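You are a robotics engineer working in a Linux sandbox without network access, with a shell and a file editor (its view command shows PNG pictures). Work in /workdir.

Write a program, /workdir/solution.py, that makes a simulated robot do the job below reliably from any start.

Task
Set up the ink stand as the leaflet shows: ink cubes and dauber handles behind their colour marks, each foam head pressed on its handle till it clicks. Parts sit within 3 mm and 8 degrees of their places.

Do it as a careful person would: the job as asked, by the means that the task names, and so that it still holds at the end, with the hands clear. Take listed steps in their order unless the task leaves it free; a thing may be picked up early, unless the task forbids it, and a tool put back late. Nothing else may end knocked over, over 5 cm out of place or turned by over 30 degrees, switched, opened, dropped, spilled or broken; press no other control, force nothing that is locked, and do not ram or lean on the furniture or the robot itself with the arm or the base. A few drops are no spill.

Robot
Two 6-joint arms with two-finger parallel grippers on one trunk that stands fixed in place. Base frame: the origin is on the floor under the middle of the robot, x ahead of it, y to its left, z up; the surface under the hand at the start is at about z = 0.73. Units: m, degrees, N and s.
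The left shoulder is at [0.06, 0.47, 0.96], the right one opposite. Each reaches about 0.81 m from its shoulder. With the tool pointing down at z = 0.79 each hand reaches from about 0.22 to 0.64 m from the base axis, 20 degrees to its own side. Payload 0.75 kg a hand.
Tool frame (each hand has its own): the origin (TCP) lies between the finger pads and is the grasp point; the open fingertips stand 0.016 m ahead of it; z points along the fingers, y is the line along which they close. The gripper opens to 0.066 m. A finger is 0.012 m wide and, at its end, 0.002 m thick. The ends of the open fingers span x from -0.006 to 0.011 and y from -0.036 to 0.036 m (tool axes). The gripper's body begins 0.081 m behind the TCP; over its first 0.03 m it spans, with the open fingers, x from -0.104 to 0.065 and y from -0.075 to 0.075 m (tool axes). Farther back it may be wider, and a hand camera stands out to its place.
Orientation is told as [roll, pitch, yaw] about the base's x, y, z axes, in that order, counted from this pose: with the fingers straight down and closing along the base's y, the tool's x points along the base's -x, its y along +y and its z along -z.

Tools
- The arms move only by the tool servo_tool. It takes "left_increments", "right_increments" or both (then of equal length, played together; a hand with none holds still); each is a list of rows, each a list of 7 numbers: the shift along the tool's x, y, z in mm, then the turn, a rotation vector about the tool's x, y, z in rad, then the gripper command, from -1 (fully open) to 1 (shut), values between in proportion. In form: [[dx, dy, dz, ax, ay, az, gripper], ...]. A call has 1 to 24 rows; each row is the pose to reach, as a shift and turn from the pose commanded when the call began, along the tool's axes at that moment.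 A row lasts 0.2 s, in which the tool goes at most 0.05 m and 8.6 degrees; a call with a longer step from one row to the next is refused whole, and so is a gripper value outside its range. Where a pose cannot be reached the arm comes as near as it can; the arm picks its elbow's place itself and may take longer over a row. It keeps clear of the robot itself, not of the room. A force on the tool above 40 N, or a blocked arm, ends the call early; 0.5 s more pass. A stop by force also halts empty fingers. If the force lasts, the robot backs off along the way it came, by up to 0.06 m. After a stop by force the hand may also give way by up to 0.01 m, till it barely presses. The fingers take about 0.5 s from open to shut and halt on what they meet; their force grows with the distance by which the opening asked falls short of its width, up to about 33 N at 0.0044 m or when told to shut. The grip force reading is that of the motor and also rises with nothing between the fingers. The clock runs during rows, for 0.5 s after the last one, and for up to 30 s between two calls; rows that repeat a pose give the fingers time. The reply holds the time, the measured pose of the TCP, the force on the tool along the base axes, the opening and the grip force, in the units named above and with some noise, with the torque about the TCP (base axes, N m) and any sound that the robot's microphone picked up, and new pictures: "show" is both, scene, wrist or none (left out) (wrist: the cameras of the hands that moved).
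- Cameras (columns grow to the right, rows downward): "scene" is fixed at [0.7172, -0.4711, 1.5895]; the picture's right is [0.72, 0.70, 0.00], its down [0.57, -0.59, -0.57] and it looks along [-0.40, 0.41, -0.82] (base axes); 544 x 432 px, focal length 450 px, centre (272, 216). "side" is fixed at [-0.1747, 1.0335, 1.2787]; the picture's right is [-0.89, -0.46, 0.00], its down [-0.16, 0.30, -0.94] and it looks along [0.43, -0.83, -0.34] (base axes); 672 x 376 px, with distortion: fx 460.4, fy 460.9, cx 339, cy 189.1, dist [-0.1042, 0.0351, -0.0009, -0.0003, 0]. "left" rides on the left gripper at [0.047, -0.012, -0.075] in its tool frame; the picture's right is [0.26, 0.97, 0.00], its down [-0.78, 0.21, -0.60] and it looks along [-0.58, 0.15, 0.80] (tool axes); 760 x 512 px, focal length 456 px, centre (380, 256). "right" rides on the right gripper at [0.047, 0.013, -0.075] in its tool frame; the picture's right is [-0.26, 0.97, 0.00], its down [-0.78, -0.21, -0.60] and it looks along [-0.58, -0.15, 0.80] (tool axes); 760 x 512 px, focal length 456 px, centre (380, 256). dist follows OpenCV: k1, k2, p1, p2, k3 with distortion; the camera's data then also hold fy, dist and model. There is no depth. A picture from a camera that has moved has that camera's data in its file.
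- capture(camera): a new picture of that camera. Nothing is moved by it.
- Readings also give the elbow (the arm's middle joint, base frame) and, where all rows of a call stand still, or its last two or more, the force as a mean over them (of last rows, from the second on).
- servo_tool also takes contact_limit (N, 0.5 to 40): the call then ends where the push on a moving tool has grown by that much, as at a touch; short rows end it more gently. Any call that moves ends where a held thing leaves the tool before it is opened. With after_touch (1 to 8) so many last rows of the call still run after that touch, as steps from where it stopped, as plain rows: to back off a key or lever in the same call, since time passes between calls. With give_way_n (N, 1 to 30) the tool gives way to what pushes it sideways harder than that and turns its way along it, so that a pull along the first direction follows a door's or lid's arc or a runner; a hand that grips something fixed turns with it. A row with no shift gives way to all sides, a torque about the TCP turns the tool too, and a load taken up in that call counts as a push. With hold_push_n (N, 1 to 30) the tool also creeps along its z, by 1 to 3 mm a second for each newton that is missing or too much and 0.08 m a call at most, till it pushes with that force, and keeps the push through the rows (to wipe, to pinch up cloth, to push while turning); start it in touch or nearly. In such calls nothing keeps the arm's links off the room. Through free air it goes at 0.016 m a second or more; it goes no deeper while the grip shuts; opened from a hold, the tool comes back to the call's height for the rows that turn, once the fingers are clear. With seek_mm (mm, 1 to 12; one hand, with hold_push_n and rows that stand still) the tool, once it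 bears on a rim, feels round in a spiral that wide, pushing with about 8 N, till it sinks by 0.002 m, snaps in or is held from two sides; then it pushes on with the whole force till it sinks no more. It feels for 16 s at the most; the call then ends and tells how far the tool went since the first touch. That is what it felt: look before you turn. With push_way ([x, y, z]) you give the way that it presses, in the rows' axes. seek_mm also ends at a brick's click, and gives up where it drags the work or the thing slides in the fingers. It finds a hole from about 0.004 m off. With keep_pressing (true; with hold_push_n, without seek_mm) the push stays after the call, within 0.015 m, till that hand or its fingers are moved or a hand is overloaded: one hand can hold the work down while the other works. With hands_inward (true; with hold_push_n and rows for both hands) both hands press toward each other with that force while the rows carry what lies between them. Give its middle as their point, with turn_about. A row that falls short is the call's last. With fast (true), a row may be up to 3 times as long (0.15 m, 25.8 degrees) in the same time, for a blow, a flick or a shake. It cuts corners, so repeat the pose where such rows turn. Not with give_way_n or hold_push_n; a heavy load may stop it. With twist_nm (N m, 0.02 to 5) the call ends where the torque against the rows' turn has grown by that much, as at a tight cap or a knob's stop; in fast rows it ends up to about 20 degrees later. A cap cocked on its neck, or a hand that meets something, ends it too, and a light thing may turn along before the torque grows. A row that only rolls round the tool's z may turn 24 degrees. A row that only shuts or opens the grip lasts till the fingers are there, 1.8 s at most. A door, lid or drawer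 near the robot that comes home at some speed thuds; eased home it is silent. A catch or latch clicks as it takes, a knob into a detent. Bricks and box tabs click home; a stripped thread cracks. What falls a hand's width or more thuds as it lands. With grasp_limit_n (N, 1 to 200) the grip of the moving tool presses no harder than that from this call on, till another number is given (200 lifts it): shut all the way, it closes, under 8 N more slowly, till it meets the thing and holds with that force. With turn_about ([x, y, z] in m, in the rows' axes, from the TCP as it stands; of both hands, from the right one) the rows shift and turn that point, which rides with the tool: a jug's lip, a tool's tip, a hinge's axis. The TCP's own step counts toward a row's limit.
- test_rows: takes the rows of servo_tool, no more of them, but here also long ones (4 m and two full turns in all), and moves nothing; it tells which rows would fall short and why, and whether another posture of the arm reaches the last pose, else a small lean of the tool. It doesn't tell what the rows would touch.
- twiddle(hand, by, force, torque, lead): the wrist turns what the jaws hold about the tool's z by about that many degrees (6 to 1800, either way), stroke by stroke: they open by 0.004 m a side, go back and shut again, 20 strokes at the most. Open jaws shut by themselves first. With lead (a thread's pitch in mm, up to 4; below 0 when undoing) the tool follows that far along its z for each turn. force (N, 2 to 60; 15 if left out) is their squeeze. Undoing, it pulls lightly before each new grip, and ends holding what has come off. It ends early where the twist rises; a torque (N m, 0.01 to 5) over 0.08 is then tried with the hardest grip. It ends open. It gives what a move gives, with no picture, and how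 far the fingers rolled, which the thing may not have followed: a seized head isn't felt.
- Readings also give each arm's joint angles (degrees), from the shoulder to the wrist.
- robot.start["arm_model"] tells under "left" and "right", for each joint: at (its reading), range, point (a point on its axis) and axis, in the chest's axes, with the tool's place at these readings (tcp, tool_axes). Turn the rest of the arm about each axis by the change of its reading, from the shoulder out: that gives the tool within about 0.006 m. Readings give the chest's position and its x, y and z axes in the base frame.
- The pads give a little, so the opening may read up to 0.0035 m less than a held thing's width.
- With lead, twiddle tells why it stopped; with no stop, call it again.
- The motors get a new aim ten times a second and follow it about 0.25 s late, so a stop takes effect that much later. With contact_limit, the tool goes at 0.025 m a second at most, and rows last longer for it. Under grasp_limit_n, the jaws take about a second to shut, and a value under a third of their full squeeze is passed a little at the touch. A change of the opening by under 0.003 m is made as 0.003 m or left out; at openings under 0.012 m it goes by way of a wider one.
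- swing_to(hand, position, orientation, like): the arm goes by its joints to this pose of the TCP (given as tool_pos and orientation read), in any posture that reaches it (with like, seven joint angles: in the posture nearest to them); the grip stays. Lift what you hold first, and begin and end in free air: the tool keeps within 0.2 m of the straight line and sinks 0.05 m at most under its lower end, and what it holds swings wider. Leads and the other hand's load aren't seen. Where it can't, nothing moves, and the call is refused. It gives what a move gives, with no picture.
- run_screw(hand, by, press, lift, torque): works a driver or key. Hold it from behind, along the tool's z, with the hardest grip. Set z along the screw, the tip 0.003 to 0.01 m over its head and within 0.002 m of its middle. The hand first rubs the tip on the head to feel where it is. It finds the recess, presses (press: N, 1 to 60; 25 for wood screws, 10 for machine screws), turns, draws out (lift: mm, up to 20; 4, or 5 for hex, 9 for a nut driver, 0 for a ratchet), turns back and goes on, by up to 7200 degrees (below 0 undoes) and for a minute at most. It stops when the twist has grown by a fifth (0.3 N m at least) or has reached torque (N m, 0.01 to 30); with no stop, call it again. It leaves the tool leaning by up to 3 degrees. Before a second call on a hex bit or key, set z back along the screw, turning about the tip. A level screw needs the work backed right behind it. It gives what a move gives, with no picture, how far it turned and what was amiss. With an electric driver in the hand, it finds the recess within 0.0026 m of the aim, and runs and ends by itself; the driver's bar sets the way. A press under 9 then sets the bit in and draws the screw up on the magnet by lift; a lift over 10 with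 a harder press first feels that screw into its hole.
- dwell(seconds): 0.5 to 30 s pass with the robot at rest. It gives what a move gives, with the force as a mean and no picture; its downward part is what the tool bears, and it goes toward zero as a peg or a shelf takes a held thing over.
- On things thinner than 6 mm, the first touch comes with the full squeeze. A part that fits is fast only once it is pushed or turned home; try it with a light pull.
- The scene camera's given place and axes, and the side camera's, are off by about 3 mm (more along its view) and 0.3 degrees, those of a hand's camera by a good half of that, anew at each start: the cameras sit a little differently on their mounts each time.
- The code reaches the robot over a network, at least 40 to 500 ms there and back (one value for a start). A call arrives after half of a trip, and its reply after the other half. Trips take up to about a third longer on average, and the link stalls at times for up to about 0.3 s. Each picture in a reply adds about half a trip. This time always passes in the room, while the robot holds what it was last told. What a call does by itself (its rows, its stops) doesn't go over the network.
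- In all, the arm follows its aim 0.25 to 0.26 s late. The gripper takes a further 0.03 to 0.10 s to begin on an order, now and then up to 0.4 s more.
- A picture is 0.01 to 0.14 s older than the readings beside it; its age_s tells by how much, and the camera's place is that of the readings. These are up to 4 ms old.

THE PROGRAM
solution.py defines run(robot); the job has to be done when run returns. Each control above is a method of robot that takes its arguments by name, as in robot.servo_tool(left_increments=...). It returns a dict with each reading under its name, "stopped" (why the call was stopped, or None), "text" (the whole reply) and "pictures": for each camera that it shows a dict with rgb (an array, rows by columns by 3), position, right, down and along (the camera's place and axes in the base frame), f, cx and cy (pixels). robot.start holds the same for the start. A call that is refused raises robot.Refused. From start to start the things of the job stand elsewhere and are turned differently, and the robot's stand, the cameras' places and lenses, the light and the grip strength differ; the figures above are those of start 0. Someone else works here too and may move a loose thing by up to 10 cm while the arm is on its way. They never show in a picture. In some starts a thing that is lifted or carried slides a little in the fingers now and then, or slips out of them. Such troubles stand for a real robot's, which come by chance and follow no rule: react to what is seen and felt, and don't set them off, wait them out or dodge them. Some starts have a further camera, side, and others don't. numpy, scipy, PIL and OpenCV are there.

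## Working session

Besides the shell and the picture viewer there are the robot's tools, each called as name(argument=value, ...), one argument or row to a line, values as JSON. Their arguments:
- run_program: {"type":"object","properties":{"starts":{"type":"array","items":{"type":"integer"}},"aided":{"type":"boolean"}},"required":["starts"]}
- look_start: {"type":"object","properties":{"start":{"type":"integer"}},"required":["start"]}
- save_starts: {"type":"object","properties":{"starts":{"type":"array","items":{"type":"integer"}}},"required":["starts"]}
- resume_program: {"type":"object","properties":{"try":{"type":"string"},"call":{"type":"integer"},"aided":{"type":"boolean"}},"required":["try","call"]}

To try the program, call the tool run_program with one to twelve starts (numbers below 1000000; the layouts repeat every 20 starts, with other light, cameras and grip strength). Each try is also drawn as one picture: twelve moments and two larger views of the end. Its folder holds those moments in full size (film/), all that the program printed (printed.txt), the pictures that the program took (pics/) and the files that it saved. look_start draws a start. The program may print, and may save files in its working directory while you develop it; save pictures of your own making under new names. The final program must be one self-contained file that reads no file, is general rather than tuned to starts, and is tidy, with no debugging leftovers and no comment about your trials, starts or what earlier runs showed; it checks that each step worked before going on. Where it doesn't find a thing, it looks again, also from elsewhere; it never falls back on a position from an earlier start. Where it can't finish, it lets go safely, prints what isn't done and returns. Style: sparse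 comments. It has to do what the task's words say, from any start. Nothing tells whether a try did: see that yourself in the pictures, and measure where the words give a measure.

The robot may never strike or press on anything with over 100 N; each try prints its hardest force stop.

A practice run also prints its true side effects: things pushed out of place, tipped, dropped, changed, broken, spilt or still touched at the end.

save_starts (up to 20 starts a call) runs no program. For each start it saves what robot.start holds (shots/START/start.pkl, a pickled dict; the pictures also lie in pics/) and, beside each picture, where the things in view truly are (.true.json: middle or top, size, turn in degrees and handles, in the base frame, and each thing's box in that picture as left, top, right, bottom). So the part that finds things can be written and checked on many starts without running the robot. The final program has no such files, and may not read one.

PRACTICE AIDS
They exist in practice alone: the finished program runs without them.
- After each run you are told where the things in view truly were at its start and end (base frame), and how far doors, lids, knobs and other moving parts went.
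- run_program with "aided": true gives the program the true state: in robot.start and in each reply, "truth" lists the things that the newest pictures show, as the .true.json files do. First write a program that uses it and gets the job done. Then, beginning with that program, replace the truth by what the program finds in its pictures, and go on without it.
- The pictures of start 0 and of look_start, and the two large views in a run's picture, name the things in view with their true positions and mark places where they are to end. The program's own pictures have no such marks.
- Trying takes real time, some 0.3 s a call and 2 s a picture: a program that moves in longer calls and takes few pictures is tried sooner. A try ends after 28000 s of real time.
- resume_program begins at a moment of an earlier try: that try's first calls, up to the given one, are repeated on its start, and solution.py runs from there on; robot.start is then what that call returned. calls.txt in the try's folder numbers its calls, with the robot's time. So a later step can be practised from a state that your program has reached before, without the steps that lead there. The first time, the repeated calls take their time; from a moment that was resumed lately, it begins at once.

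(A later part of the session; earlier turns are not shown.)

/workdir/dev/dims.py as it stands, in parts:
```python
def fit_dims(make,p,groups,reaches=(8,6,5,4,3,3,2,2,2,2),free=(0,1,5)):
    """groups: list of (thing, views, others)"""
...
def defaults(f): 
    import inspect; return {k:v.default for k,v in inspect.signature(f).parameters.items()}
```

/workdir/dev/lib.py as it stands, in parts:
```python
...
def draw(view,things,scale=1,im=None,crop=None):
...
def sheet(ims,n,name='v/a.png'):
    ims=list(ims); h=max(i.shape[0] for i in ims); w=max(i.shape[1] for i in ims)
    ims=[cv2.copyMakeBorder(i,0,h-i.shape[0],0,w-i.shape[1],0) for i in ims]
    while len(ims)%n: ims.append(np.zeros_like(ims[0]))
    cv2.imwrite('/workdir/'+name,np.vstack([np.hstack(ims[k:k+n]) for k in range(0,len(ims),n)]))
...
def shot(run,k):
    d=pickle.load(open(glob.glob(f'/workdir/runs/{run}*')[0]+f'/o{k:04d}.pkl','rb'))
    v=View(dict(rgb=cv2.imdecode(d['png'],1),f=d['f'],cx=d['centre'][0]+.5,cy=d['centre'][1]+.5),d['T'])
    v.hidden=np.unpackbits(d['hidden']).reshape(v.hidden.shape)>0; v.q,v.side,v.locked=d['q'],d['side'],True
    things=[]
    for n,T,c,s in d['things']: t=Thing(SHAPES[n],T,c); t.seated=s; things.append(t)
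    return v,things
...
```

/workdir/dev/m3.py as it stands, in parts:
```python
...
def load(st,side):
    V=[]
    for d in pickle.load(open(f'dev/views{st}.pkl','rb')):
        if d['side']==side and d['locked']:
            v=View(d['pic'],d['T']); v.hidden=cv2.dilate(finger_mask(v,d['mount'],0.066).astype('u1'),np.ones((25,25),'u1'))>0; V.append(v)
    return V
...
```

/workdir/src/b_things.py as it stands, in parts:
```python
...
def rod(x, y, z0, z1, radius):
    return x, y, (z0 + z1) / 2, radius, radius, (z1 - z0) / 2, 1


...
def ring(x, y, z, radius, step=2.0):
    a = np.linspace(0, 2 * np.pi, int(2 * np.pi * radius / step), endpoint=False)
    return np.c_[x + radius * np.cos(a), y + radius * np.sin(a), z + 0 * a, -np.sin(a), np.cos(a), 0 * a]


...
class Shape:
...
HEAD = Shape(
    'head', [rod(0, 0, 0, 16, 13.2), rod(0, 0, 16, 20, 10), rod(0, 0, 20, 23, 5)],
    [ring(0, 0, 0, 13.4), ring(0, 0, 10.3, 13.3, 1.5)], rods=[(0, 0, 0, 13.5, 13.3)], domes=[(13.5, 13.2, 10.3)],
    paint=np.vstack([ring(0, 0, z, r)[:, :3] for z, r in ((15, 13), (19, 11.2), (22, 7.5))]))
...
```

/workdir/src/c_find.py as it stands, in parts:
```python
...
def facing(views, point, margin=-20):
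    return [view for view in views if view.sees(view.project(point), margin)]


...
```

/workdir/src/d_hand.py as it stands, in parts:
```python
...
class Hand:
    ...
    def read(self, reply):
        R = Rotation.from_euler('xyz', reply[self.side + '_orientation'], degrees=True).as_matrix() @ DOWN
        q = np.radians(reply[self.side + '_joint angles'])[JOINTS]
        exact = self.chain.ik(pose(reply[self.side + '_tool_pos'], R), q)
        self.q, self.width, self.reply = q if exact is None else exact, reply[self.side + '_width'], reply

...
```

```bash
cd /workdir && cat dev/lib.py dev/dims.py dev/sh.py dev/q1.py dev/c4.py dev/p8.py; ls runs; ls runs/012_start6 | head -30; cat runs/012_start6/trace.txt | cut -c1-220 | tail -120
```

```text
import pickle,sys,time,glob,json
for _f in sorted(glob.glob('/workdir/src/*.py')): exec(compile(open(_f).read(),_f,'exec'))
np.set_printoptions(precision=3, suppress=True, linewidth=200)
def draw(view,things,scale=1,im=None,crop=None):
    im=cv2.resize(view.rgb[:,:,::-1],None,fx=scale,fy=scale,interpolation=cv2.INTER_CUBIC)
    cs,_=cv2.findContours(cv2.resize(view.hidden.astype('u1'),None,fx=scale,fy=scale,interpolation=0),cv2.RETR_LIST,cv2.CHAIN_APPROX_NONE)
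    cv2.drawContours(im,cs,-1,(255,0,255),1)
    for t in things:
        P,D=visible_edges(t,view,things)
        for u in view.project(apply(t.T,P)):
            cv2.circle(im,tuple(((u+0.5)*scale*16-8).astype(int)),int(16*max(0.7,scale/3)),(255,255,0) if t.shape is not BASE else (255,0,0),-1,cv2.LINE_AA,4)
    if crop is not None:
        c=((view.project(crop[0])+0.5)*scale).astype(int); r=int(crop[1]*scale)
        im=cv2.copyMakeBorder(im,2*r,2*r,2*r,2*r,0); c=np.clip(c,-r,[760*scale+r,512*scale+r]).astype(int)
        im=im[c[1]+r:c[1]+3*r,c[0]+r:c[0]+3*r]
    return im
def sheet(ims,n,name='v/a.png'):
    ims=list(ims); h=max(i.shape[0] for i in ims); w=max(i.shape[1] for i in ims)
    ims=[cv2.copyMakeBorder(i,0,h-i.shape[0],0,w-i.shape[1],0) for i in ims]
    while len(ims)%n: ims.append(np.zeros_like(ims[0]))
    cv2.imwrite('/workdir/'+name,np.vstack([np.hstack(ims[k:k+n]) for k in range(0,len(ims),n)]))
SHAPES={s.name:s for s in (BASE,RAIL,HANDLE,HEAD,CUBE)}
def trace(*a): pass
def show(*a): pass
def mm(x): return np.round(np.asarray(x)*1e3,1)
def deg(x): return np.round(np.asarray(x)/DEG,1)
def shot(run,k):
    d=pickle.load(open(glob.glob(f'/workdir/runs/{run}*')[0]+f'/o{k:04d}.pkl','rb'))
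    v=View(dict(rgb=cv2.imdecode(d['png'],1),f=d['f'],cx=d['centre'][0]+.5,cy=d['centre'][1]+.5),d['T'])
    v.hidden=np.unpackbits(d['hidden']).reshape(v.hidden.shape)>0; v.q,v.side,v.locked=d['q'],d['side'],True
    things=[]
    for n,T,c,s in d['things']: t=Thing(SHAPES[n],T,c); t.seated=s; things.append(t)
    return v,things
def moves(path):
    f=open(path,'rb'); out=[]
    while True:
        try: out.append(pickle.load(f))
        except EOFError: return out
def fit_dims(make,p,groups,reaches=(8,6,5,4,3,3,2,2,2,2),free=(0,1,5)):
    """groups: list of (thing, views, others)"""
    names=list(p); x=np.array([p[k] for k in names],float); n=len(x)
    for reach in reaches:
        sh=make(**dict(zip(names,x))); alt=[make(**dict(zip(names,x+1e-4*e))) for e in np.eye(n)]
        H=np.eye(n+6*len(groups))*1e-2; b=np.zeros(len(H)); tot=[]
        for gi,(t,V,others) in enumerate(groups):
            t.shape=sh; o=n+6*gi
            H[o:o+6,o:o+6]+=np.diag([1 if k in free else 1e14 for k in range(6)])
            for v in V:
                eye=apply(inv(t.T),v.eye); P,D=sh.outline(eye); ok=in_sight(v,apply(t.T,P),{t,*others})
                A=[a.outline(eye)[0] for a in alt]
                if ok.sum()<5 or any(len(a)!=len(P) for a in A): continue
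                W,uv,nn,gain=edge_geometry(v,t.T,P[ok],D[ok]); e,s=edge_offsets(v,uv,nn,reach)
                J=np.zeros((len(e),len(H)))
                for k,a in enumerate(A): J[:,k]=(((a[ok]-P[ok])@t.T[:3,:3].T)*gain).sum(1)/1e-4
                J[:,o:o+6]=np.c_[gain,np.cross(W-t.T[:3,3],gain)]
                w=s*robust(e,0.7*reach); H+=(J*w[:,None]).T@J; b+=J.T@(w*e); tot.append(s*robust(e,2.0))
        d=np.linalg.solve(H+np.diag([3.]*n+[0]*(len(H)-n)),b); x+=d[:n]
        for gi,(t,V,o) in enumerate(groups): t.T=nudged(t.T,d[n+6*gi:n+6*gi+6])
    sd=np.sqrt(np.diag(np.linalg.inv(H)))
    print(sh.name,'q=%.2f'%np.concatenate(tot+[[0]]).mean(),' '.join(f'{k}={v:.2f}({s:.2f})' for k,v,s in zip(names,x,sd)))
def mk_base(ry=36,px=148,post=36,pr=8,pinr=4,top=53,topr=2.5,py=-24,pw=34,pl=34,my=-51,mw=11,ml=33,deck=25,floor=18,step=-1,pitch=46,W=120,L=320):
    S=pitch*(np.arange(6)-2.5); PN=(-px,px); dw=step+W/2
    return Shape('base',[box(0,0,0,floor,L,W),box(0,step-dw/2,floor,deck,L,dw)]+[rod(x,ry,floor,post,pr) for x in PN]+[rod(x,ry,post,top,pinr) for x in PN],
    [frame(0,0,0,L,W,6.1),frame(0,step-dw/2,deck,L,dw,6.1),line((-160,W/2,floor),(160,W/2,floor),6)]+[line((x,0,floor),(x,60,floor)) for x in (-L/2,L/2)]
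    +[frame(x,py,deck,pl,pw,3.1) for x in S]+[frame(x,my,deck,ml,mw,3.1,4) for x in S]+[ring(x,ry,z,pr) for x in PN for z in (post,floor)]+[ring(x,ry,top,topr,1.5) for x in PN],
    rods=[(x,ry,post,top-2,pinr) for x in PN]+[(x,ry,floor,post,pr) for x in PN])
def mk_rail(h=12,W=32,L=320,r=9.25,r2=4.65,px=148,pitch=46):
    return Shape('rail',[box(0,0,0,h,L,W)],[frame(0,0,z,L,W,4.1) for z in (0,h)]+[ring(x,0,h,r) for x in pitch*(np.arange(6)-2.5)]+[ring(x,0,h,r2) for x in (-px,px)])
def mk_handle(r=8.25,r0=8.25,z0=0.,band=37,b2=57,r2=9,col=65,cr=12,pr=4,top=71.5,tr=3):
    return Shape('handle',[rod(0,0,1,58,r),rod(0,0,58,62,10),rod(0,0,62,col,cr),rod(0,0,col,top,pr)],
    [ring(0,0,z0,r0),ring(0,0,band,r),ring(0,0,b2,r2),ring(0,0,col,cr,1.5),ring(0,0,col,pr,1.5),ring(0,0,top,tr,1.5)],rods=[(0,0,2,56,r),(0,0,col,top-1,pr)])
def mk_head(R=13.5,r=13,cup=10,dz=13,dr=13,dh=10.5):
    return Shape('head',[rod(0,0,0,cup,R),rod(0,0,cup,16,dr-0.5),rod(0,0,16,20,9),rod(0,0,20,23,5)],[ring(0,0,0,R),ring(0,0,cup,r,1.5)],rods=[(0,0,0,9,R)],domes=[(dz,dr,dh)])
def mk_cube(s0=30,z0=0.,s1=32,z1=11,s2=31,z2=22.5,h=23,fo=28,fi=23,sl=32):
    return Shape('cube',[box(0,0,1,h-1,31.5,31.5)],[frame(0,0,z,s,s,2.6,3) for z,s in ((z0,s0),(z1,s1),(z2,s2),(h,fo),(h,fi))]+[line((x*sl/2,y*sl/2,12),(x*sl/2,y*sl/2,21)) for x in (-1,1) for y in (-1,1)])
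def defaults(f): 
    import inspect; return {k:v.default for k,v in inspect.signature(f).parameters.items()}
# sheet of overlay pictures: sh.py run n calls...
exec(open('dev/lib.py').read())
d=glob.glob('runs/'+sys.argv[1]+'*')[0]
sheet([cv2.imread(f'{d}/o{int(k):04d}.jpg') for k in sys.argv[3:]],int(sys.argv[2]))
# offline planner check from truth-like scenes
exec(open('dev/c4.py').read().split('def edge_map')[0])
def trace(*a): pass
def mm(x): return np.round(np.asarray(x)*1e3,1)
deg=lambda x: np.round(np.asarray(x)/DEG,1)
np.set_printoptions(legacy='1.25')
for st in map(int,sys.argv[1:]):
    V,b,r=scene(st); H,_=load_survey(st); x,y=b.T[:2,3]
    S=Scene(); S.things=[b,r]; S.add(find_parts(V,[b,r],UPRIGHT,((x-0.25,x+0.15),(y-0.46,y+0.46)),22))
    c=np.vstack([t.corners[:,:2] for t in S.things]); S.bounds=c.min(0),c.max(0)
    out=[]; t0=time.time()
    for shape,colour in [(RAIL,None)]+list(itertools.product((HANDLE,HEAD,CUBE),range(6))):
        t=S.get(shape,colour)
        if t is None: out.append('missing'); continue
        p=plan_move(list(H.values()),S,t,S.place_of(t))
        if p is None: out.append('--')
        else:
            hd=lambda T: int(np.arctan2(-T[0,1],T[1,1])/DEG)
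            out.append(f"{p.hand.side[0]}{p.cost:.1f}/t{np.arcsin(p.grasp[0,2])/DEG:.0f}/{hd(p.start@p.grasp)}>{hd(p.end@p.grasp)}"+(f"/s{p.grasp[0,3]*1e3:.0f}" if shape is RAIL else ''))
        t.T,t.seated=S.place_of(t),True
    print(st,'%.0fs'%(time.time()-t0),' '.join(out))
exec(open('dev/sv.py').read())
import os
def scene(st):
    if os.path.exists(f'/tmp/sc{st}.pkl'): 
        V,bT,rT=pickle.load(open(f'/tmp/sc{st}.pkl','rb')); return V,Thing(BASE,bT),Thing(RAIL,rT)
    H,VV=load_survey(st)
    B={s:find_base(V) for s,V in VV.items()}
    d=B['left'].T[:3,3]-B['right'].T[:3,3]; sh=np.round(d/GRID)*GRID
    for v in VV['right']: v.T=shifted(v.T,sh)
    V=[v for s in VV for v in VV[s] if v.locked]; b=B['left']; fit(b,V,[])
    r=find_rail(V,[b])
    pickle.dump((V,b.T,r.T),open(f'/tmp/sc{st}.pkl','wb'))
    return V,b,r
def edge_map(views, cells):
    total, weight = np.zeros(cells.shape[:2], complex), np.zeros(cells.shape[:2])
    for view in views:
        uv = view.project(cells)
        seen = view.sees(uv)
        image = view.sample(uv)
        s = ((cv2.Sobel(image, cv2.CV_32F, 0, 1) + 1j * cv2.Sobel(image, cv2.CV_32F, 1, 0)) ** 2).sum(-1)
        total += seen * s / (np.abs(s) + 90 ** 2)
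        weight += seen
    return total / (weight + 0.3)
def corr(E, rows):
    K=np.zeros((61,61),complex)
    np.add.at(K,tuple(np.round(rows[:,:2]+30).astype(int).T),-(rows[:,3]+1j*rows[:,4])**2/len(rows))
    return cv2.filter2D(E.real,-1,K.real)+cv2.filter2D(E.imag,-1,K.imag)
if __name__=='__main__':
  ims=[]
  for st in map(int,sys.argv[1:]):
    V,b,r=scene(st); t0=time.time()
    xs=np.arange(0.2,0.72,MM); ys=np.arange(-0.58,0.48,MM)
    def cells(z): return np.stack(np.meshgrid(xs,ys,z,indexing='ij'),-1)[:,:,0].astype('f4')
    a=corr(edge_map(V,cells(0.066)),np.vstack([ring(0,0,0,12,0.5)]))
    h=corr(edge_map(V,cells(0.012)),ring(0,0,0,13.4,0.5))
    E=edge_map(V,cells(0.023))
    c=np.max([corr(E,(np.vstack([frame(0,0,0,s,s,0.5) for s in (32,23.5)]).reshape(-1,3)@rot(EZ*y*DEG).T).reshape(-1,6)) for y in range(0,90,6)],0)
    print(time.time()-t0)
    ims.append(np.clip(cv2.dilate(np.dstack([a,h,c]),np.ones((5,5)))*400,0,255).astype('u1'))
  sheet(ims,2)
exec(open('dev/lib.py').read())
start=pickle.load(open('shots/6/start.pkl','rb'))
for path in sys.argv[1:]:
  for side in ('left','right'):
    ch=Chain(start,side); M=[m for m in moves(path) if m[1]==side and len(m[3])>1 or (m[1]==side and np.abs(m[3][-1]-m[2]).max()>0.5*DEG)]
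    G=[];D=[];E=[];X=[]
    for m in M:
        T,J=ch.jacobian(m[5]); back=-0.08*T[:3,2]
        G.append(J[2]+np.cross(J[3:].T,back)[:,2]); path_=np.vstack([m[2],m[3]]); D.append(path_[-1]-path_[max(0,len(path_)-3)]); E.append(m[5]-m[4]); X.append(1/np.tan(m[5][2]/2))
    G,D,E,X=map(np.array,(G,D,E,X)); print(path,side,len(M))
    for j in range(6):
        ok=np.abs(D[:,j])>0.25*DEG; s=np.sign(D[ok,j]); A=np.c_[np.ones(ok.sum()),G[ok,j],-s,-s*np.abs(G[ok,j])]
        if j in (0,5): A=A[:,[0,2]]
        w=np.ones(len(A))
        for _ in range(5):
            b=np.linalg.lstsq(A*w[:,None],E[ok,j]/DEG*w,rcond=None)[0]; r=E[ok,j]/DEG-A@b; w=1/np.sqrt(1+(r/0.4)**2)
        print('  j',j,ok.sum(),b,'res %.2f'%r.std(),'G',np.round([G[:,j].min(),G[:,j].max()],2))
002_start3
003_start0
004_start6
004_start8
005_start2
006_start2
006_start6
007_start0
007_start1
007_start14
007_start17
007_start18
007_start3
007_start4
007_start9
008_start0
009_start0
010_start6
011_start6
012_start6
013_start6
calls.txt
film
film.png
moves.pkl
o0034.jpg
o0034.pkl
o0039.jpg
o0039.pkl
o0044.jpg
o0044.pkl
o0055.jpg
o0055.pkl
o0058.jpg
o0058.pkl
o0063.jpg
o0063.pkl
o0069.jpg
o0069.pkl
o0072.jpg
o0072.pkl
o0084.jpg
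o0084.pkl
o0087.jpg
o0087.pkl
o0091.jpg
o0091.pkl
o0096.jpg
o0096.pkl
o0099.jpg
o0099.pkl
 244  408   settle [-0.8  0.8 -0.7] [0.2 0.  0.1]
 245  409   settle [ 1.1 -1.5  1.8] [-0.3 -0.3 -0.1]
 246  410   settle [-0.2  0.9 -0.1] [0.1 0.1 0.4]
 247  411   lower 1.0 [ 0.2 -1.  28.1] [13. 10. -4.]
 248  413   lower 4.0 [-0.2 -1.3 21.8] [20. 14.  1.]
 249  415   lower 8.0 [ 0.8  0.9 26.6] [-18. -12.  -1.]
 250  419   base 0.77 [0.2 0.2 0.5] [ 0.   0.  -0.1] True
 250  419 load purple handle 0.62 104 [0.  0.1 1.9] [-0.3 -1.2 -0. ] [4.4 0.6 3.2]
 251  421   settle [ 2.4 -0.2  1.9] [-0.  -0.3 -0.1]
 252  423   settle [0.5 2.  0.2] [ 0.5  0.1 -0.1]
 253  424   settle [-0.3 -1.  -1.3] [-0.2  0.1  0.3]
 254  425   base 0.71 [-0.2  0.   0.7] [-0.   0.1  0.1] True
 254  425 load purple handle 0.78 105 [ 0.  -0.1 -2. ] [ 0.3  1.3 -0. ] [2.8 0.1 5.2]
 254  425 taker rail 0.5 71 [0.  0.3 0. ] 0.2
 255  426   settle [-0.1  0.3 -1. ] [-0.   0.2 -0.3]
 256  427   settle [ 0.  -0.5  0.3] [-0.1 -0.  -0.2]
 257  429   lower 1.0 [-1.  -0.9 28.2] [4. 4. 2.]
 258  430   lower 4.0 [ 1.7  0.9 29.6] [-20. -15.  -1.]
 259  433   lower 8.0 [-1.  -1.5 21.1] [-16. -11.   0.]
 260  436   lower 17.0 [ 1.   1.5 16. ] [3. 1. 4.]
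 261  439   lower 26.0 [ 0.5 -0.6  3.6] [-2. -2.  4.]
 262  442   lower 30.0 [1.1 0.5 0.1] [5. 4. 7.]
 263  445 load purple handle 0.42 104 [ 1.  -1.4  1.7] [-1.6 -2.1  0. ] [4.2 0.5 3.6]
 266  451   base 0.77 [ 0.5 -0.1 -0.3] [-0.  0. -0.] True
 266  451 checkpoint 266
 266  451 PLAN red head left hand 0.76 tilt 8.0 [ 0.9  0.  19.9]
 266  451   way right hand height 117.4 room 20.0
 268  454   way left hand height 59.5 room 20.0
 270  457   settle [-1.3  1.2 -2.4] [ 0.3  0.3 -0.1]
 271  458 target red head 0.63 91 [-0.4  0.1  0. ] True
 272  459   settle [ 1.  -1.1  2.2] [-0.5 -0.5  0.1]
 273  460   settle [-0.3 -0.4  1.1] [-0.3 -0.4  0.1]
 274  461   settle [-0.2  1.4  0.3] [ 0.1  0.3 -0.4]
 275  462   settle [0.3 0.5 0. ] [-0.   0.   0.1]
 276  464 shut 0.0258 30.4
 277  467 load red head 0.87 40 [-0.6 -0.1  2.1] [ 0.4 -1.6  0. ] [ 2.7 -0.3  9.9]
 277  467   way left hand height 109.2 room 12.5
 279  473   settle [ 2.   0.9 -0.4] [ 0.1 -0.1  0.4]
 280  474   settle [ 0.7 -0.4 -0.6] [-0.3  0.2  0.1]
 281  476   base 0.74 [-0.  -0.   0.2] [0.  0.1 0. ] True
 281  476 load red head 0.81 40 [ 0.  0. -0.] [ 0.3 -0.4 -0. ] [ 2.7 -0.3  9.9]
 281  476 taker red handle 0.69 58 [-0.7  0.5 -0. ] -0.0
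 282  478   settle [-1.7  2.6 -3. ] [ 0.5  0.3 -0. ]
 283  480   settle [-0.2 -0.8  0.5] [-0.   0.2  0. ]
 284  481   settle [ 0.7  0.2 -1.9] [ 0.2 -0.2  0.1]
 285  484   settle [-0.1 -0.8 -1.5] [-0.1  0.   0.1]
 286  487   settle [-0.8  1.2 -1.2] [ 0.3  0.1 -0.1]
 287  490   settle [-0.4 -0.7  2.1] [-0.1  0.   0.4]
 288  491   lower 1.0 [ 1.3 -0.2  6.4] [ 2. -2.  5.]
 289  494   lower 4.0 [-0.3 -0.8  3.4] [ 4. -2.  6.]
 290  498   lower 5.5 [ 0.9 -1.7  3.4] [-18.  14.   1.]
 291  502 SOUND ['heard: snap']
 291  502   press 6 [ 1.  -1.7  1.9] [ 8. -6.  3.] l's z of: [140.0, -200.0] | chest position: [-0.0002, 0.0001, 0.9601] | chest axes: [[1.0, 0.0, 0.0001], [0.0, 1.0, 0.0], [-0.0001, 0.0, 1.0]] | heard: snap
 292  507   press 12 [ 0.1 -0.6  1.6] [ 4. -2. 11.] bout the tool's z of: [140.0, -200.0] | chest position: [-0.0003, 0.0001, 0.9601] | chest axes: [[1.0, 0.0, 0.0002], [0.0, 1.0, 0.0], [-0.0002, 0.0, 1.0]]
 293  512   press 18 [-1.5  0.9  1.3] [13. -9. 19.] the tool's z of: [140.0, -210.0] | chest position: [-0.0003, -0.0, 0.9601] | chest axes: [[1.0, 0.0, 0.0003], [0.0, 1.0, 0.0001], [-0.0003, -0.0001, 1.0]]
 294  517   press 24 [-2.7  3.  -0.9] [12. -9. 24.] the tool's z of: [140.0, -200.0] | chest position: [-0.0004, -0.0, 0.9601] | chest axes: [[1.0, 0.0, 0.0003], [0.0, 1.0, 0.0001], [-0.0003, -0.0001, 1.0]]
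 295  522   press 30 [ -6.2  12.1 -18.1] [ 2. -1. 19.] the tool's z of: [140.0, -210.0] | chest position: [-0.0003, -0.0, 0.9601] | chest axes: [[1.0, 0.0, 0.0002], [0.0, 1.0, 0.0001], [-0.0002, -0.0001, 1.0]]
 297  529   base 0.69 [-0.2  0.1  0.2] [ 0.   0.  -0.1] True
 297  529 load red head 0.11 30 [ 2.4 -0.7  0.7] [ 0.   0.8 -0. ] [ 0.2 -1.   9.5]
 300  534   base 0.75 [ 0.2 -0.1  0.2] [ 0.   0.1 -0. ] True
 300  534 checkpoint 300
 300  535 PLAN orange head left hand 0.97 tilt 15.0 [-0.6  0.  20.8]
 301  536   way left hand height 59.4 room 20.0
 303  538   settle [-0.7 -0.8  1.5] [-0.3  0.1 -0.3]
 304  539   base 0.55 [ 0.4  0.2 -0.2] [-0.1  0.   0.2] True
 304  539   loose yellow head 0.48 [-0.1 -0.1]
 304  539 target orange head 0.6 92 [-0.1 -0.3  0. ] True
 305  540   settle [-1.7 -1.5  0.9] [-0.3 -0.1  0.1]
 306  541   settle [-0.3 -1.   0.2] [-0.1 -0.2 -0.3]
 307  542   settle [ 0.4 -1.   0.5] [-0.3 -0.1 -0.1]
 308  543 shut 0.026 29.7
 309  544 load orange head 0.81 44 [-0.6 -0.7  2.5] [ 0.7 -2.7  0. ] [ 5.2 -0.3 10.7]
 309  545   way left hand height 140.6 room 20.0
 311  551   settle [ 2.5  2.1 -6. ] [0.7 0.1 0.7]
 312  552   settle [ 1.1  0.7 -4.1] [ 0.6 -0.1  0.4]
 313  553   settle [-0.4  0.3 -2.2] [ 0.3 -0.1  0.3]
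 314  555   base 0.81 [-0.3  0.   0.3] [-0.   0.1 -0.2] True
 314  555 load orange head 0.84 45 [ 0.1  0.1 -0.1] [ 0.5 -0.1 -0. ] [ 5.2 -0.3 10.8]
 314  555 taker orange handle 0.7 61 [ 0.1 -0.5  0. ] -0.0
 315  556   settle [0.2 0.9 4.2] [-0.2 -0.2 -0.1]
 316  557   settle [1.  0.4 4.2] [-0.1 -0.2  0.1]
 317  558   settle [-0.9 -0.5 -2.5] [-0.   0.1  0.2]
 318  559   settle [0.5 0.5 0.6] [ 0.3 -0.3  0. ]
 319  561   settle [-1.2  0.  -2.4] [ 0.1  0.1 -0.1]
 320  562   settle [-1.   1.5 -0. ] [0.2 0.4 0.2]
 321  563   settle [ 1.3 -0.6  0.2] [-0.  -0.5  0. ]
 322  564   settle [-0.4 -0.2  1.3] [-0.   0.1 -0. ]
 323  566   lower 1.0 [ 0.1 -0.6  5.3] [-3.  3.  4.]
 324  569   lower 4.0 [ 0.5 -0.5  2.4] [10. -8.  5.]
 325  572 SOUND ['heard: snap']
 325  572   lower 5.5 [ 0.9 -0.8  1.1] [ 9. -8.  6.]
 326  576   press 6 [ 0.9 -0.7  1.1] [ 6. -5.  7.] bout the tool's z of: [140.0, -200.0] | chest position: [-0.0002, 0.0001, 0.9601] | chest axes: [[1.0, 0.0, 0.0001], [0.0, 1.0, 0.0], [-0.0001, 0.0, 1.0]]
 327  580   press 12 [ 1.1 -0.7  0.8] [ 14. -12.  14.] bout the tool's z of: [140.0, -200.0] | chest position: [-0.0003, 0.0001, 0.9601] | chest axes: [[1.0, 0.0, 0.0002], [0.0, 1.0, 0.0], [-0.0002, 0.0, 1.0]]
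 328  583   press 18 [-0.4  1.1  0.4] [ 13. -11.  21.] bout the tool's z of: [140.0, -200.0] | chest position: [-0.0004, 0.0001, 0.9601] | chest axes: [[1.0, 0.0, 0.0003], [0.0, 1.0, 0.0], [-0.0003, 0.0, 1.0]]
 329  588   press 24 [-2.   3.4 -1.7] [ 7. -4. 26.] bout the tool's z of: [140.0, -200.0] | chest position: [-0.0004, 0.0001, 0.9601] | chest axes: [[1.0, 0.0, 0.0003], [0.0, 1.0, 0.0], [-0.0003, 0.0, 1.0]]
 330  594   press 30 [ -8.5  15.  -33.5] [ 16. -13.  16.] the tool's z of: [140.0, -200.0] | chest position: [-0.0003, -0.0, 0.9601] | chest axes: [[1.0, 0.0, 0.0002], [0.0, 1.0, 0.0001], [-0.0002, -0.0001, 1.0]]
 332  600   base 0.66 [-0.  -0.4 -0.1] [-0.   0.   0.1] True
 332  600 load orange head 0.21 47 [-0.9  2.1 -2.7] [-0.1 -0.5  0. ] [ 6.7  1.8 13.2]
 335  605   base 0.81 [0.  0.3 0.2] [-0.   0.1 -0.1] True
 335  605 checkpoint 335
 335  605 PLAN yellow head left hand 2.04 tilt 21.0 [-1.8  0.  21.4]
 336  607   way left hand height 118.7 room 13.9
 338  610   settle [-1.2 -2.4  1.3] [-0.6 -0.2 -0.4]
 339  611   loose orange cube 0.78 [-0.3 -0.1]
 339  611 target yellow head 0.59 92 [-0.5 -0.2  0. ] True
 340  612   settle [-1.  -2.6  2.6] [-0.5 -0.6 -0.2]
 341  612   settle [ 0.6 -1.1  0.8] [-0.3  0.2  0.2]
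 342  613   settle [ 1.  -1.1  1.1] [-0.3 -0.3 -0.1]
 343  614   settle [ 0.5 -1.2 -0.2] [-0.1  0.3 -0.4]
 344  614   settle [ 0.9 -1.2 -0.1] [-0.1  0.1  0.2]
 345  615   settle [ 0.8 -1.1  0.6] [-0.3 -0.2  0.2]
 346  616   settle [-2.3  0.1 -1. ] [ 0.1  0.5 -0.4]
 347  617 shut 0.026 30.2
 348  619 load yellow head 0.84 41 [-0.4  0.4  1.7] [ 0.2 -3.5  0. ] [ 1.3 -0.4 12.1]
 348  619   way left hand height 140.9 room 19.3
 351  629   settle [ 1.4  3.7 -3.5] [ 0.9 -0.2  0.4]
 352  630   settle [1.1 0.9 2.8] [-0.  -0.3  0.1]
 353  632   base 0.81 [0.1 0.2 0.3] [ 0.   0.1 -0. ] True
 353  632 load yellow head 0.75 42 [ 0.6  0.2 -0.3] [ 0.3 -2.7  0. ] [ 1.2 -0.3 12.5]
 353  632 taker yellow handle 0.65 75 [-0.3 -0.2  0. ] -0.0
```

View /workdir/start0/pics/000_scene.png

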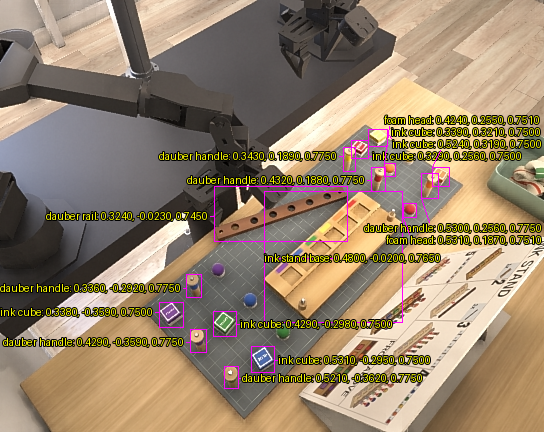

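```bash
cd /workdir && head -150 runs/012_start6/trace.txt | cut -c1-170; python dev/sh.py 012 2 271 277 304 309
```

```text
   0    0   way right hand height 270.0 room 20.0
   1    2   way left hand height 210.0 room 20.0
   3    5   way left hand height 209.7 room 20.0
   5    7   way left hand height 209.0 room 20.0
   7   10   way left hand height 210.0 room 20.0
   9   12   way left hand height 207.9 room 20.0
  11   15   way left hand height 209.3 room 20.0
  13   19   way left hand height 210.4 room 20.0
  14   22   way right hand height 210.0 room 20.0
  16   25   way right hand height 207.0 room 20.0
  18   27   way right hand height 206.4 room 20.0
  20   30   way right hand height 206.3 room 20.0
  22   32   way right hand height 209.5 room 20.0
  24   35   way right hand height 210.0 room 20.0
  26   44 missing [('handle', 5)]
  26   44   way right hand height 206.4 room 20.0
  28   50   base 0.78 [ 0.  -0.1 -0.1] [ 0.1 -0.1  0. ] True
  28   52 missing [('handle', 5)]
  28   52   way right hand height 210.0 room 20.0
  30   58 survey [('base', array([470.2, -19.8])), ('rail', array([335.2, -19.8])), ('red cube', array([319.1, 255.9])), ('yellow handle', array([332.8, 188.8])), ('red h
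  30   58 checkpoint 30
  30   58 PLAN rail right hand 1.18 tilt 15.0 [-25.6   0.   20.8]
  31   60   way right hand height 59.4 room 20.0
  33   63   settle [-0.5  0.2 -0. ] [-0.  -0.1 -0.1]
  34   64   base 0.69 [-0.2  0.1  0.3] [-0.  0. -0.] True
  34   64 target rail 0.87 244 [-0.1 -0.4 -0. ] True
  35   65   settle [-1.4 -0.  -0.3] [ 0.2 -0.2 -0. ]
  36   66   settle [-0.6 -0.8  0.6] [ 0.2 -0.1 -0.1]
  37   67   settle [-0.7  0.5 -0.5] [-0.2  0.2  0.3]
  38   69 shut 0.031 30.5
  39   72 load rail 0.89 235 [ 0.3  0.4 -0.7] [-0.  -0.1 -0.1] [-20.8   0.1  20.1]
  39   72   way right hand height 81.2 room 13.8
  41   79   settle [ 1.8  1.3 -2.6] [ 0.1  0.3 -0. ]
  42   80   settle [ 1.6  1.4 -2.6] [-0.1  0.1  0.1]
  43   81   settle [ 1.6  1.1 -3.1] [-0.1  0.   0.1]
  44   82   base 0.64 [ 0.  -0.2  0. ] [-0.  0. -0.] True
  44   82 load rail 0.84 236 [-0.   0.   0.2] [ 0.  -0.2  0.1] [-20.9   0.1  19.9]
  45   83   settle [ 0.5  2.1 -0.3] [ 0.1 -0.4  0.2]
  46   85   settle [ 0.6  0.8 -0.8] [ 0.2  0.  -0.2]
  47   85   settle [1.5 0.2 0.9] [ 0.2 -0.3 -0.2]
  48   86   settle [0.1 0.2 2.1] [ 0.2 -0.1  0.2]
  49   87   settle [2.1 0.9 2.5] [ 0.3 -0.6 -0.1]
  50   88   settle [2.  0.8 2.1] [ 0.3 -0.5 -0.1]
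  51   90   lower 1.0 [-1.6 -0.7 16.5] [-5. -4.  4.]
  52   93   lower 4.0 [-0.4 -0.4 10.8] [-19. -14.   2.]
  53   97   lower 8.0 [-0.3 -0.6  7. ] [ 6.  5. -6.]
  54  100   lower 17.0 [-0.3 -0.5  0.4] [14. 12.  3.]
  55  103 load rail 0.81 236 [-0.1  0.  -0. ] [-0.   0.1  0.1] [-20.8   0.1  19.9]
  58  107   base 0.73 [ 0.2 -1.1  1.2] [-0.2 -0.1  0. ] True
  58  107 checkpoint 58
  58  108 PLAN red handle left hand 0.17 tilt 8.0 [ 1.5  0.  71.3]
  58  108   way right hand height 74.9 room 19.2
  60  112   way left hand height 110.9 room 20.0
  62  115   settle [ 1.2 -1.2 -1. ] [ 0.2  0.  -0.2]
  63  116   base 0.56 [ 2.4  0.6 -0.2] [-0.1 -0.   0.9] True
  63  116 target red handle 0.83 144 [ 0.2 -0.2  0. ] True
  64  117   settle [-2.4 -0.4 -0.8] [-0.2  0.4 -0. ]
  65  118   settle [-0.7  0.1  0. ] [ 0.   0.1 -0.1]
  66  119   settle [ 0.3 -0.4 -0.3] [-0.1  0.   0.1]
  67  119   settle [0.5 0.7 0.5] [ 0.  -0.5 -0.2]
  68  122 shut 0.0226 30.3
  69  125   base 0.48 [ 0.3 -0.1 -0.1] [-0.1 -0.   0.2] True
  69  125 load red handle 0.81 117 [-0.1 -0.   0.8] [-1.1  0.2  0. ] [2.1 0.1 6.1]
  69  125   way left hand height 130.6 room 13.9
  71  131   settle [-0.6 -0.5 -0.3] [-0.   0.1  0.1]
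  72  132 load red handle 0.8 117 [1.3 0.  0.1] [ 0.  -1.1 -0. ] [2.  0.1 6. ]
  72  132 taker rail 0.53 201 [-2.8 -0.7  0. ] -0.8
  73  133   settle [-0.9 -0.5  0.2] [ 0.   0.4 -0. ]
  74  134   settle [ 1.   0.3 -0.5] [ 0.1 -0.  -0.1]
  75  135   settle [-1.1  0.3 -4. ] [-0.1  0.2  0.2]
  76  136   settle [1.  0.4 2.5] [ 0.2 -0.1  0. ]
  77  137   settle [ 0.8 -1.6  0. ] [-0.3 -0.2  0. ]
  78  139   lower 1.0 [ 0.8  0.3 29.1] [ 3. -2.  4.]
  79  141   lower 4.0 [-0.8 -0.4 25.1] [ 2. -2.  5.]
  80  142   lower 8.0 [-0.   0.8 20.2] [ 4. -3.  3.]
  81  144   lower 17.0 [-3.4  2.   9.4] [-15.  13.   1.]
  82  147   lower 26.0 [ 2.  -0.7  4.9] [1. 0. 4.]
  83  150   lower 30.0 [-0.2 -0.9  1.1] [-2.  1.  4.]
  84  154 load red handle 0.53 118 [-1.4  0.2  0.2] [ 0.1  1.2 -0. ] [2.  0.1 5.8]
  87  158 checkpoint 87
  87  158 PLAN orange handle left hand 0.68 tilt 15.0 [ 0.6  0.  71.4]
  88  159   way left hand height 110.0 room 12.4
  90  162   settle [-3.1  0.5 -0.2] [-0.1  0.1 -0.1]
  91  163   loose red head 0.65 [-0.5  0.2]
  91  163 target orange handle 0.77 150 [-0.2 -0.2  0. ] True
  92  164   settle [-0.8 -1.  -0.8] [ 0.  -0.2 -0.1]
  93  165   settle [-0.9 -0.5  0.3] [-0.2 -0.2 -0. ]
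  94  165   settle [ 0.3  0.2 -0. ] [ 0.  -0.   0.3]
  95  167 shut 0.0224 30.2
  96  168 load orange handle 0.76 121 [ 0.3 -1.   0.4] [-1.1  0.1  0. ] [2.6 0.1 7.1]
  96  168   way left hand height 172.0 room 15.3
  98  174   settle [ 0.6  1.4 -2.1] [0.3 0.1 0.1]
  99  175   base 0.83 [-2.8  1.   0.3] [-0.   0.1 -1.1] True
  99  175 load orange handle 0.81 122 [-0.1  0.   0. ] [0.  0.1 0. ] [2.6 0.1 7. ]
  99  175 taker rail 0.63 68 [-0.2 -0.8  0. ] 0.1
 100  177   settle [2.2 1.  0.2] [-0.  -0.1  0. ]
 101  178   settle [-0.8  0.8 -1.9] [ 0.1  0.  -0. ]
 102  179   settle [-0.9  1.  -0.2] [0.2 0.1 0.5]
 103  180   settle [ 1.7 -0.8  3.5] [-0.2 -0.5 -0.1]
 104  181   settle [ 0.2 -1.5  1.6] [-0.3 -0.1 -0. ]
 105  182   settle [-0.6  1.6 -3.1] [ 0.3  0.  -0. ]
 106  185   settle [ 0.  -0.2  1. ] [ 0.1 -0.1 -0.1]
 107  186   lower 1.0 [-1.1 -0.2 26.5] [-4.  4.  2.]
 108  188   lower 4.0 [ 1.1  0.2 29. ] [-19.  16.  -2.]
 109  190   lower 8.0 [-1.1 -0.2 20.3] [ 6. -4.  3.]
 110  192   lower 17.0 [ 0.3  1.1 14. ] [-5.  4.  3.]
 111  195   lower 26.0 [ 0.8 -1.3  7.1] [ 1. -2.  4.]
 112  198   lower 30.0 [ 0.8 -1.5  1.6] [ 3. -2.  5.]
 113  199   base 0.77 [-0.1  0.5  0.6] [-0.1  0.1  0. ] True
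 113  199 load orange handle 0.54 121 [-0.8  0.1  0. ] [0.1 0.7 0. ] [2.6 0.1 7. ]
 116  203   base 0.79 [ 0.2 -0.6  0.2] [-0.   0.1 -0. ] True
 116  203 checkpoint 116
 116  203 PLAN yellow handle left hand 1.48 tilt 21.0 [-0.2  0.  71.4]
 117  204   way left hand height 108.8 room 14.9
 119  207   settle [-1.   0.7  3.1] [-0.3 -0.3 -0.1]
 120  208   base 0.72 [ 0.3 -0.1 -0.1] [-0.   0.1  0.1] True
 120  208   loose orange head 0.6 [-0.4 -0.2]
 120  208 target yellow handle 0.86 130 [-0.2 -0.   0. ] True
 121  209   settle [ 0.9 -0.8  2.7] [-0.4 -0.5  0.1]
 122  210   settle [-0.1 -0.8  1.2] [-0.1 -0.3  0.1]
 123  211   settle [-0.  -0.9  0.1] [ 0.1 -0.2  0. ]
 124  214 shut 0.0224 29.9
 125  217   base 0.7 [-0.2 -0.   0. ] [-0.   0.1 -0.1] True
 125  217 load yellow handle 0.8 118 [ 0.1  0.2 -0.1] [ 0.7 -0.  -0. ] [2.7 0.1 6.2]
 125  217   way left hand height 160.7 room 20.0
 127  227   settle [ 1.9  3.7 -8.2] [ 0.5  0.1 -0.2]
 128  229   settle [-2.2 -0.4 -4.4] [ 0.1  0.4 -0.1]
 129  230   settle [ 0.3 -0.3  1. ] [ 0.  -0.1 -0. ]
 130  232   base 0.84 [-0.3  0.5  0.4] [0.  0.1 0. ] True
 130  232 load yellow handle 0.81 115 [-1.  -0.   0.2] [ 0.   0.7 -0. ] [2.8 0.  6. ]
 130  232 taker rail 0.65 72 [ 0.1 -0.9  0. ] -0.0
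 131  233   settle [-0.6  1.6 -4.2] [ 0.6  0.2 -0.2]
 132  234   settle [-1.6 -0.2 -3.2] [ 0.1  0.4 -0. ]
 133  235   settle [ 0.  -0.4  0. ] [-0.1 -0.2  0. ]
 134  236   settle [-0.1 -1.7  3.5] [-0.4 -0.3 -0.1]
 135  237   settle [ 0.5 -0.7  4.4] [-0.1 -0.2  0.3]
 136  238   settle [-1.8  1.1 -4.3] [ 0.3  0.3 -0. ]
 137  239   settle [0.1 0.2 2.8] [ 0.1 -0.1 -0.2]
 138  240   lower 1.0 [-0.5  0.2 26. ] [ 8. -8.  3.]
 139  242   lower 4.0 [ 0.2 -0.5 27.5] [-9.  8.  0.]
 140  245   lower 8.0 [-2.   1.4 19.1] [-11.  10.  -0.]
 141  249   lower 17.0 [ 1.   0.8 14.5] [ 7. -6.  3.]
 142  251   lower 26.0 [0.2 0.4 4.9] [-9.  9.  3.]
 143  253   lower 30.0 [-1.5 -0.   0.9] [ 1. -1.  4.]
 144  257   base 0.76 [0.2 0.1 0.4] [-0.   0.1 -0.1] True
 144  257 load yellow handle 0.56 117 [-0.1  0.   0.1] [ 0. -0. -0.] [2.9 0.1 5.9]
 147  263   base 0.83 [-0.1  0.   0.5] [-0.1  0.1  0. ] True
 147  263 checkpoint 147
 147  263 PLAN green handle right hand 0.68 tilt 15.0 [ 0.6  0.  71.4]
 147  263   way left hand height 114.3 room 20.0
```

View /workdir/v/a.png

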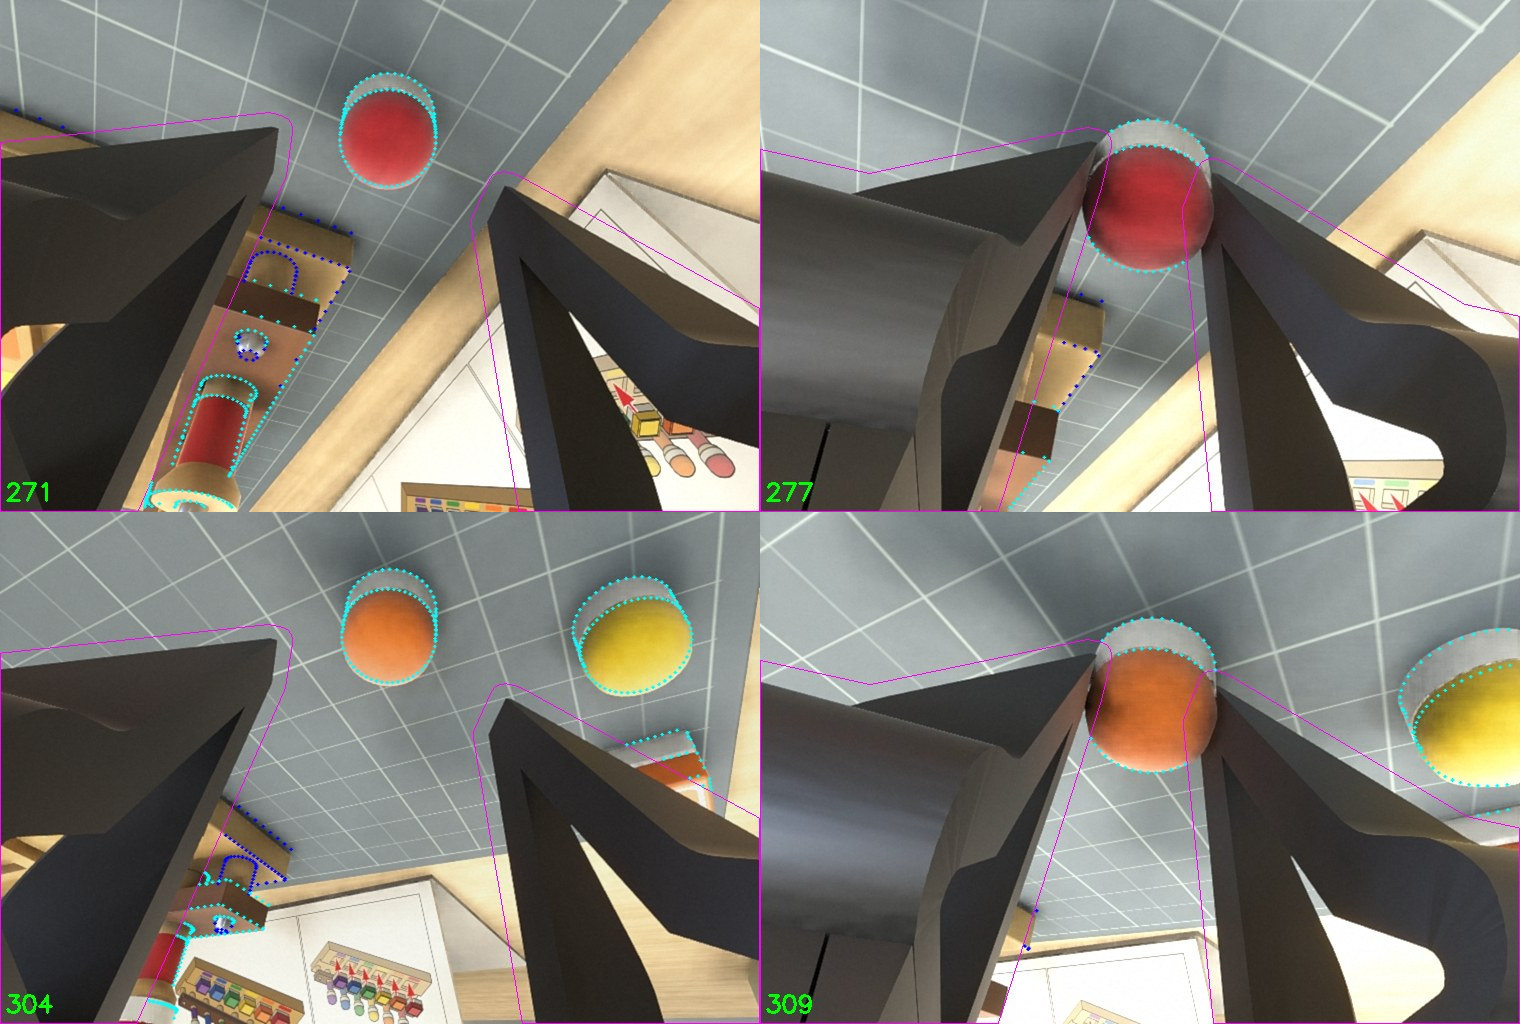

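```bash
cd /workdir && cat > dev/h3.py <<'EOF'
exec(open('dev/lib.py').read()); exec(open('dev/dims.py').read())
groups=[]
for a,b,c in ((271,277,0),(304,309,1),(339,348,2)):
    va,th=shot('012',a); vb,th2=shot('012',b)
    t=next(t for t in th if t.shape is HEAD and t.colour==c)
    groups.append((t,[va,vb],[]))
    for o in th:
        if o.shape is HEAD and o is not t and not o.seated and facing([va],o.middle,40): groups.append((o,[va],[x for x in th if x is not o]))
print(len(groups))
def mk(R=13.4,r=13.3,cup=10.3,dz=13.5,dr=13.2,dh=10.3):
    return Shape('head',[rod(0,0,0,cup,R-0.2),rod(0,0,cup,16,dr-0.5),rod(0,0,16,20,9),rod(0,0,20,23,5)],[ring(0,0,0,R),ring(0,0,cup,r,1.5)],rods=[(0,0,0,9,R)],domes=[(dz,dr,dh)])
fit_dims(mk,defaults(mk),groups,free=(0,1))
ims=[]
for t,V,o in groups:
    for v in V: ims.append(draw(v,[t],3,crop=(t.middle,85)))
sheet(ims,4)
EOF
python dev/h3.py; python - <<'EOF'
import json,glob
d=json.load(open(glob.glob('/workdir/shots/6/pics/*scene*.true.json')[0]))
for t in (d if isinstance(d,list) else d.get('things',d))[:30]: print(t)
EOF
```

```text
4
head q=0.71 R=13.66(0.05) r=13.43(0.06) cup=9.71(0.13) dz=14.15(0.44) dr=13.32(0.09) dh=10.57(0.58)
{'name': 'ink stand base', 'centre': [0.48, -0.02, 0.765], 'size': [0.32, 0.12, 0.053], 'yaw': -90.0, 'tilt': 0, 'foot_top_z': [0.739, 0.792], 'box': [259, 183, 397, 301]}
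{'name': 'dauber rail', 'centre': [0.345, -0.02, 0.745], 'size': [0.32, 0.032, 0.012], 'yaw': -90.0, 'tilt': 0, 'foot_top_z': [0.739, 0.751], 'box': [235, 164, 344, 244]}
{'name': 'ink cube', 'centre': [0.329, 0.256, 0.75], 'size': [0.032, 0.032, 0.023], 'yaw': -83.0, 'tilt': 0, 'foot_top_z': [0.739, 0.762], 'box': [359, 133, 376, 151]}
{'name': 'dauber handle', 'centre': [0.432, 0.188, 0.775], 'size': [0.024, 0.024, 0.072], 'yaw': -90.0, 'tilt': 0, 'foot_top_z': [0.739, 0.81], 'box': [374, 162, 388, 185]}
{'name': 'ink cube', 'centre': [0.524, 0.319, 0.75], 'size': [0.032, 0.032, 0.023], 'yaw': -83.0, 'tilt': 0, 'foot_top_z': [0.739, 0.762], 'box': [434, 167, 451, 186]}
{'name': 'dauber handle', 'centre': [0.53, 0.256, 0.775], 'size': [0.024, 0.024, 0.072], 'yaw': -90.0, 'tilt': 0, 'foot_top_z': [0.739, 0.81], 'box': [421, 173, 438, 196]}
{'name': 'ink cube', 'centre': [0.339, 0.321, 0.75], 'size': [0.032, 0.032, 0.023], 'yaw': -95.0, 'tilt': 0, 'foot_top_z': [0.739, 0.762], 'box': [378, 124, 396, 141]}
{'name': 'dauber handle', 'centre': [0.343, 0.189, 0.775], 'size': [0.024, 0.024, 0.072], 'yaw': -90.0, 'tilt': 0, 'foot_top_z': [0.739, 0.81], 'box': [349, 140, 361, 163]}
{'name': 'ink cube', 'centre': [0.429, -0.298, 0.75], 'size': [0.032, 0.032, 0.023], 'yaw': -82.0, 'tilt': 0, 'foot_top_z': [0.739, 0.762], 'box': [207, 283, 228, 306]}
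{'name': 'dauber handle', 'centre': [0.521, -0.362, 0.775], 'size': [0.024, 0.024, 0.072], 'yaw': -90.0, 'tilt': 0, 'foot_top_z': [0.739, 0.81], 'box': [209, 334, 223, 353]}
{'name': 'ink cube', 'centre': [0.531, -0.295, 0.75], 'size': [0.032, 0.032, 0.023], 'yaw': -103.0, 'tilt': 0, 'foot_top_z': [0.739, 0.762], 'box': [237, 319, 258, 343]}
{'name': 'dauber handle', 'centre': [0.336, -0.292, 0.775], 'size': [0.024, 0.024, 0.072], 'yaw': -90.0, 'tilt': 0, 'foot_top_z': [0.739, 0.81], 'box': [186, 246, 200, 268]}
{'name': 'ink cube', 'centre': [0.338, -0.359, 0.75], 'size': [0.032, 0.032, 0.023], 'yaw': -95.0, 'tilt': 0, 'foot_top_z': [0.739, 0.762], 'box': [160, 270, 181, 292]}
{'name': 'dauber handle', 'centre': [0.429, -0.359, 0.775], 'size': [0.024, 0.024, 0.072], 'yaw': -90.0, 'tilt': 0, 'foot_top_z': [0.739, 0.81], 'box': [183, 297, 199, 318]}
{'name': 'foam head', 'centre': [0.531, 0.187, 0.751], 'size': [0.027, 0.027, 0.024], 'yaw': -90.0, 'tilt': 0, 'foot_top_z': [0.739, 0.762], 'box': [400, 200, 413, 213]}
{'name': 'foam head', 'centre': [0.424, 0.255, 0.751], 'size': [0.027, 0.027, 0.024], 'yaw': -90.0, 'tilt': 0, 'foot_top_z': [0.739, 0.762], 'box': [388, 159, 399, 171]}
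```

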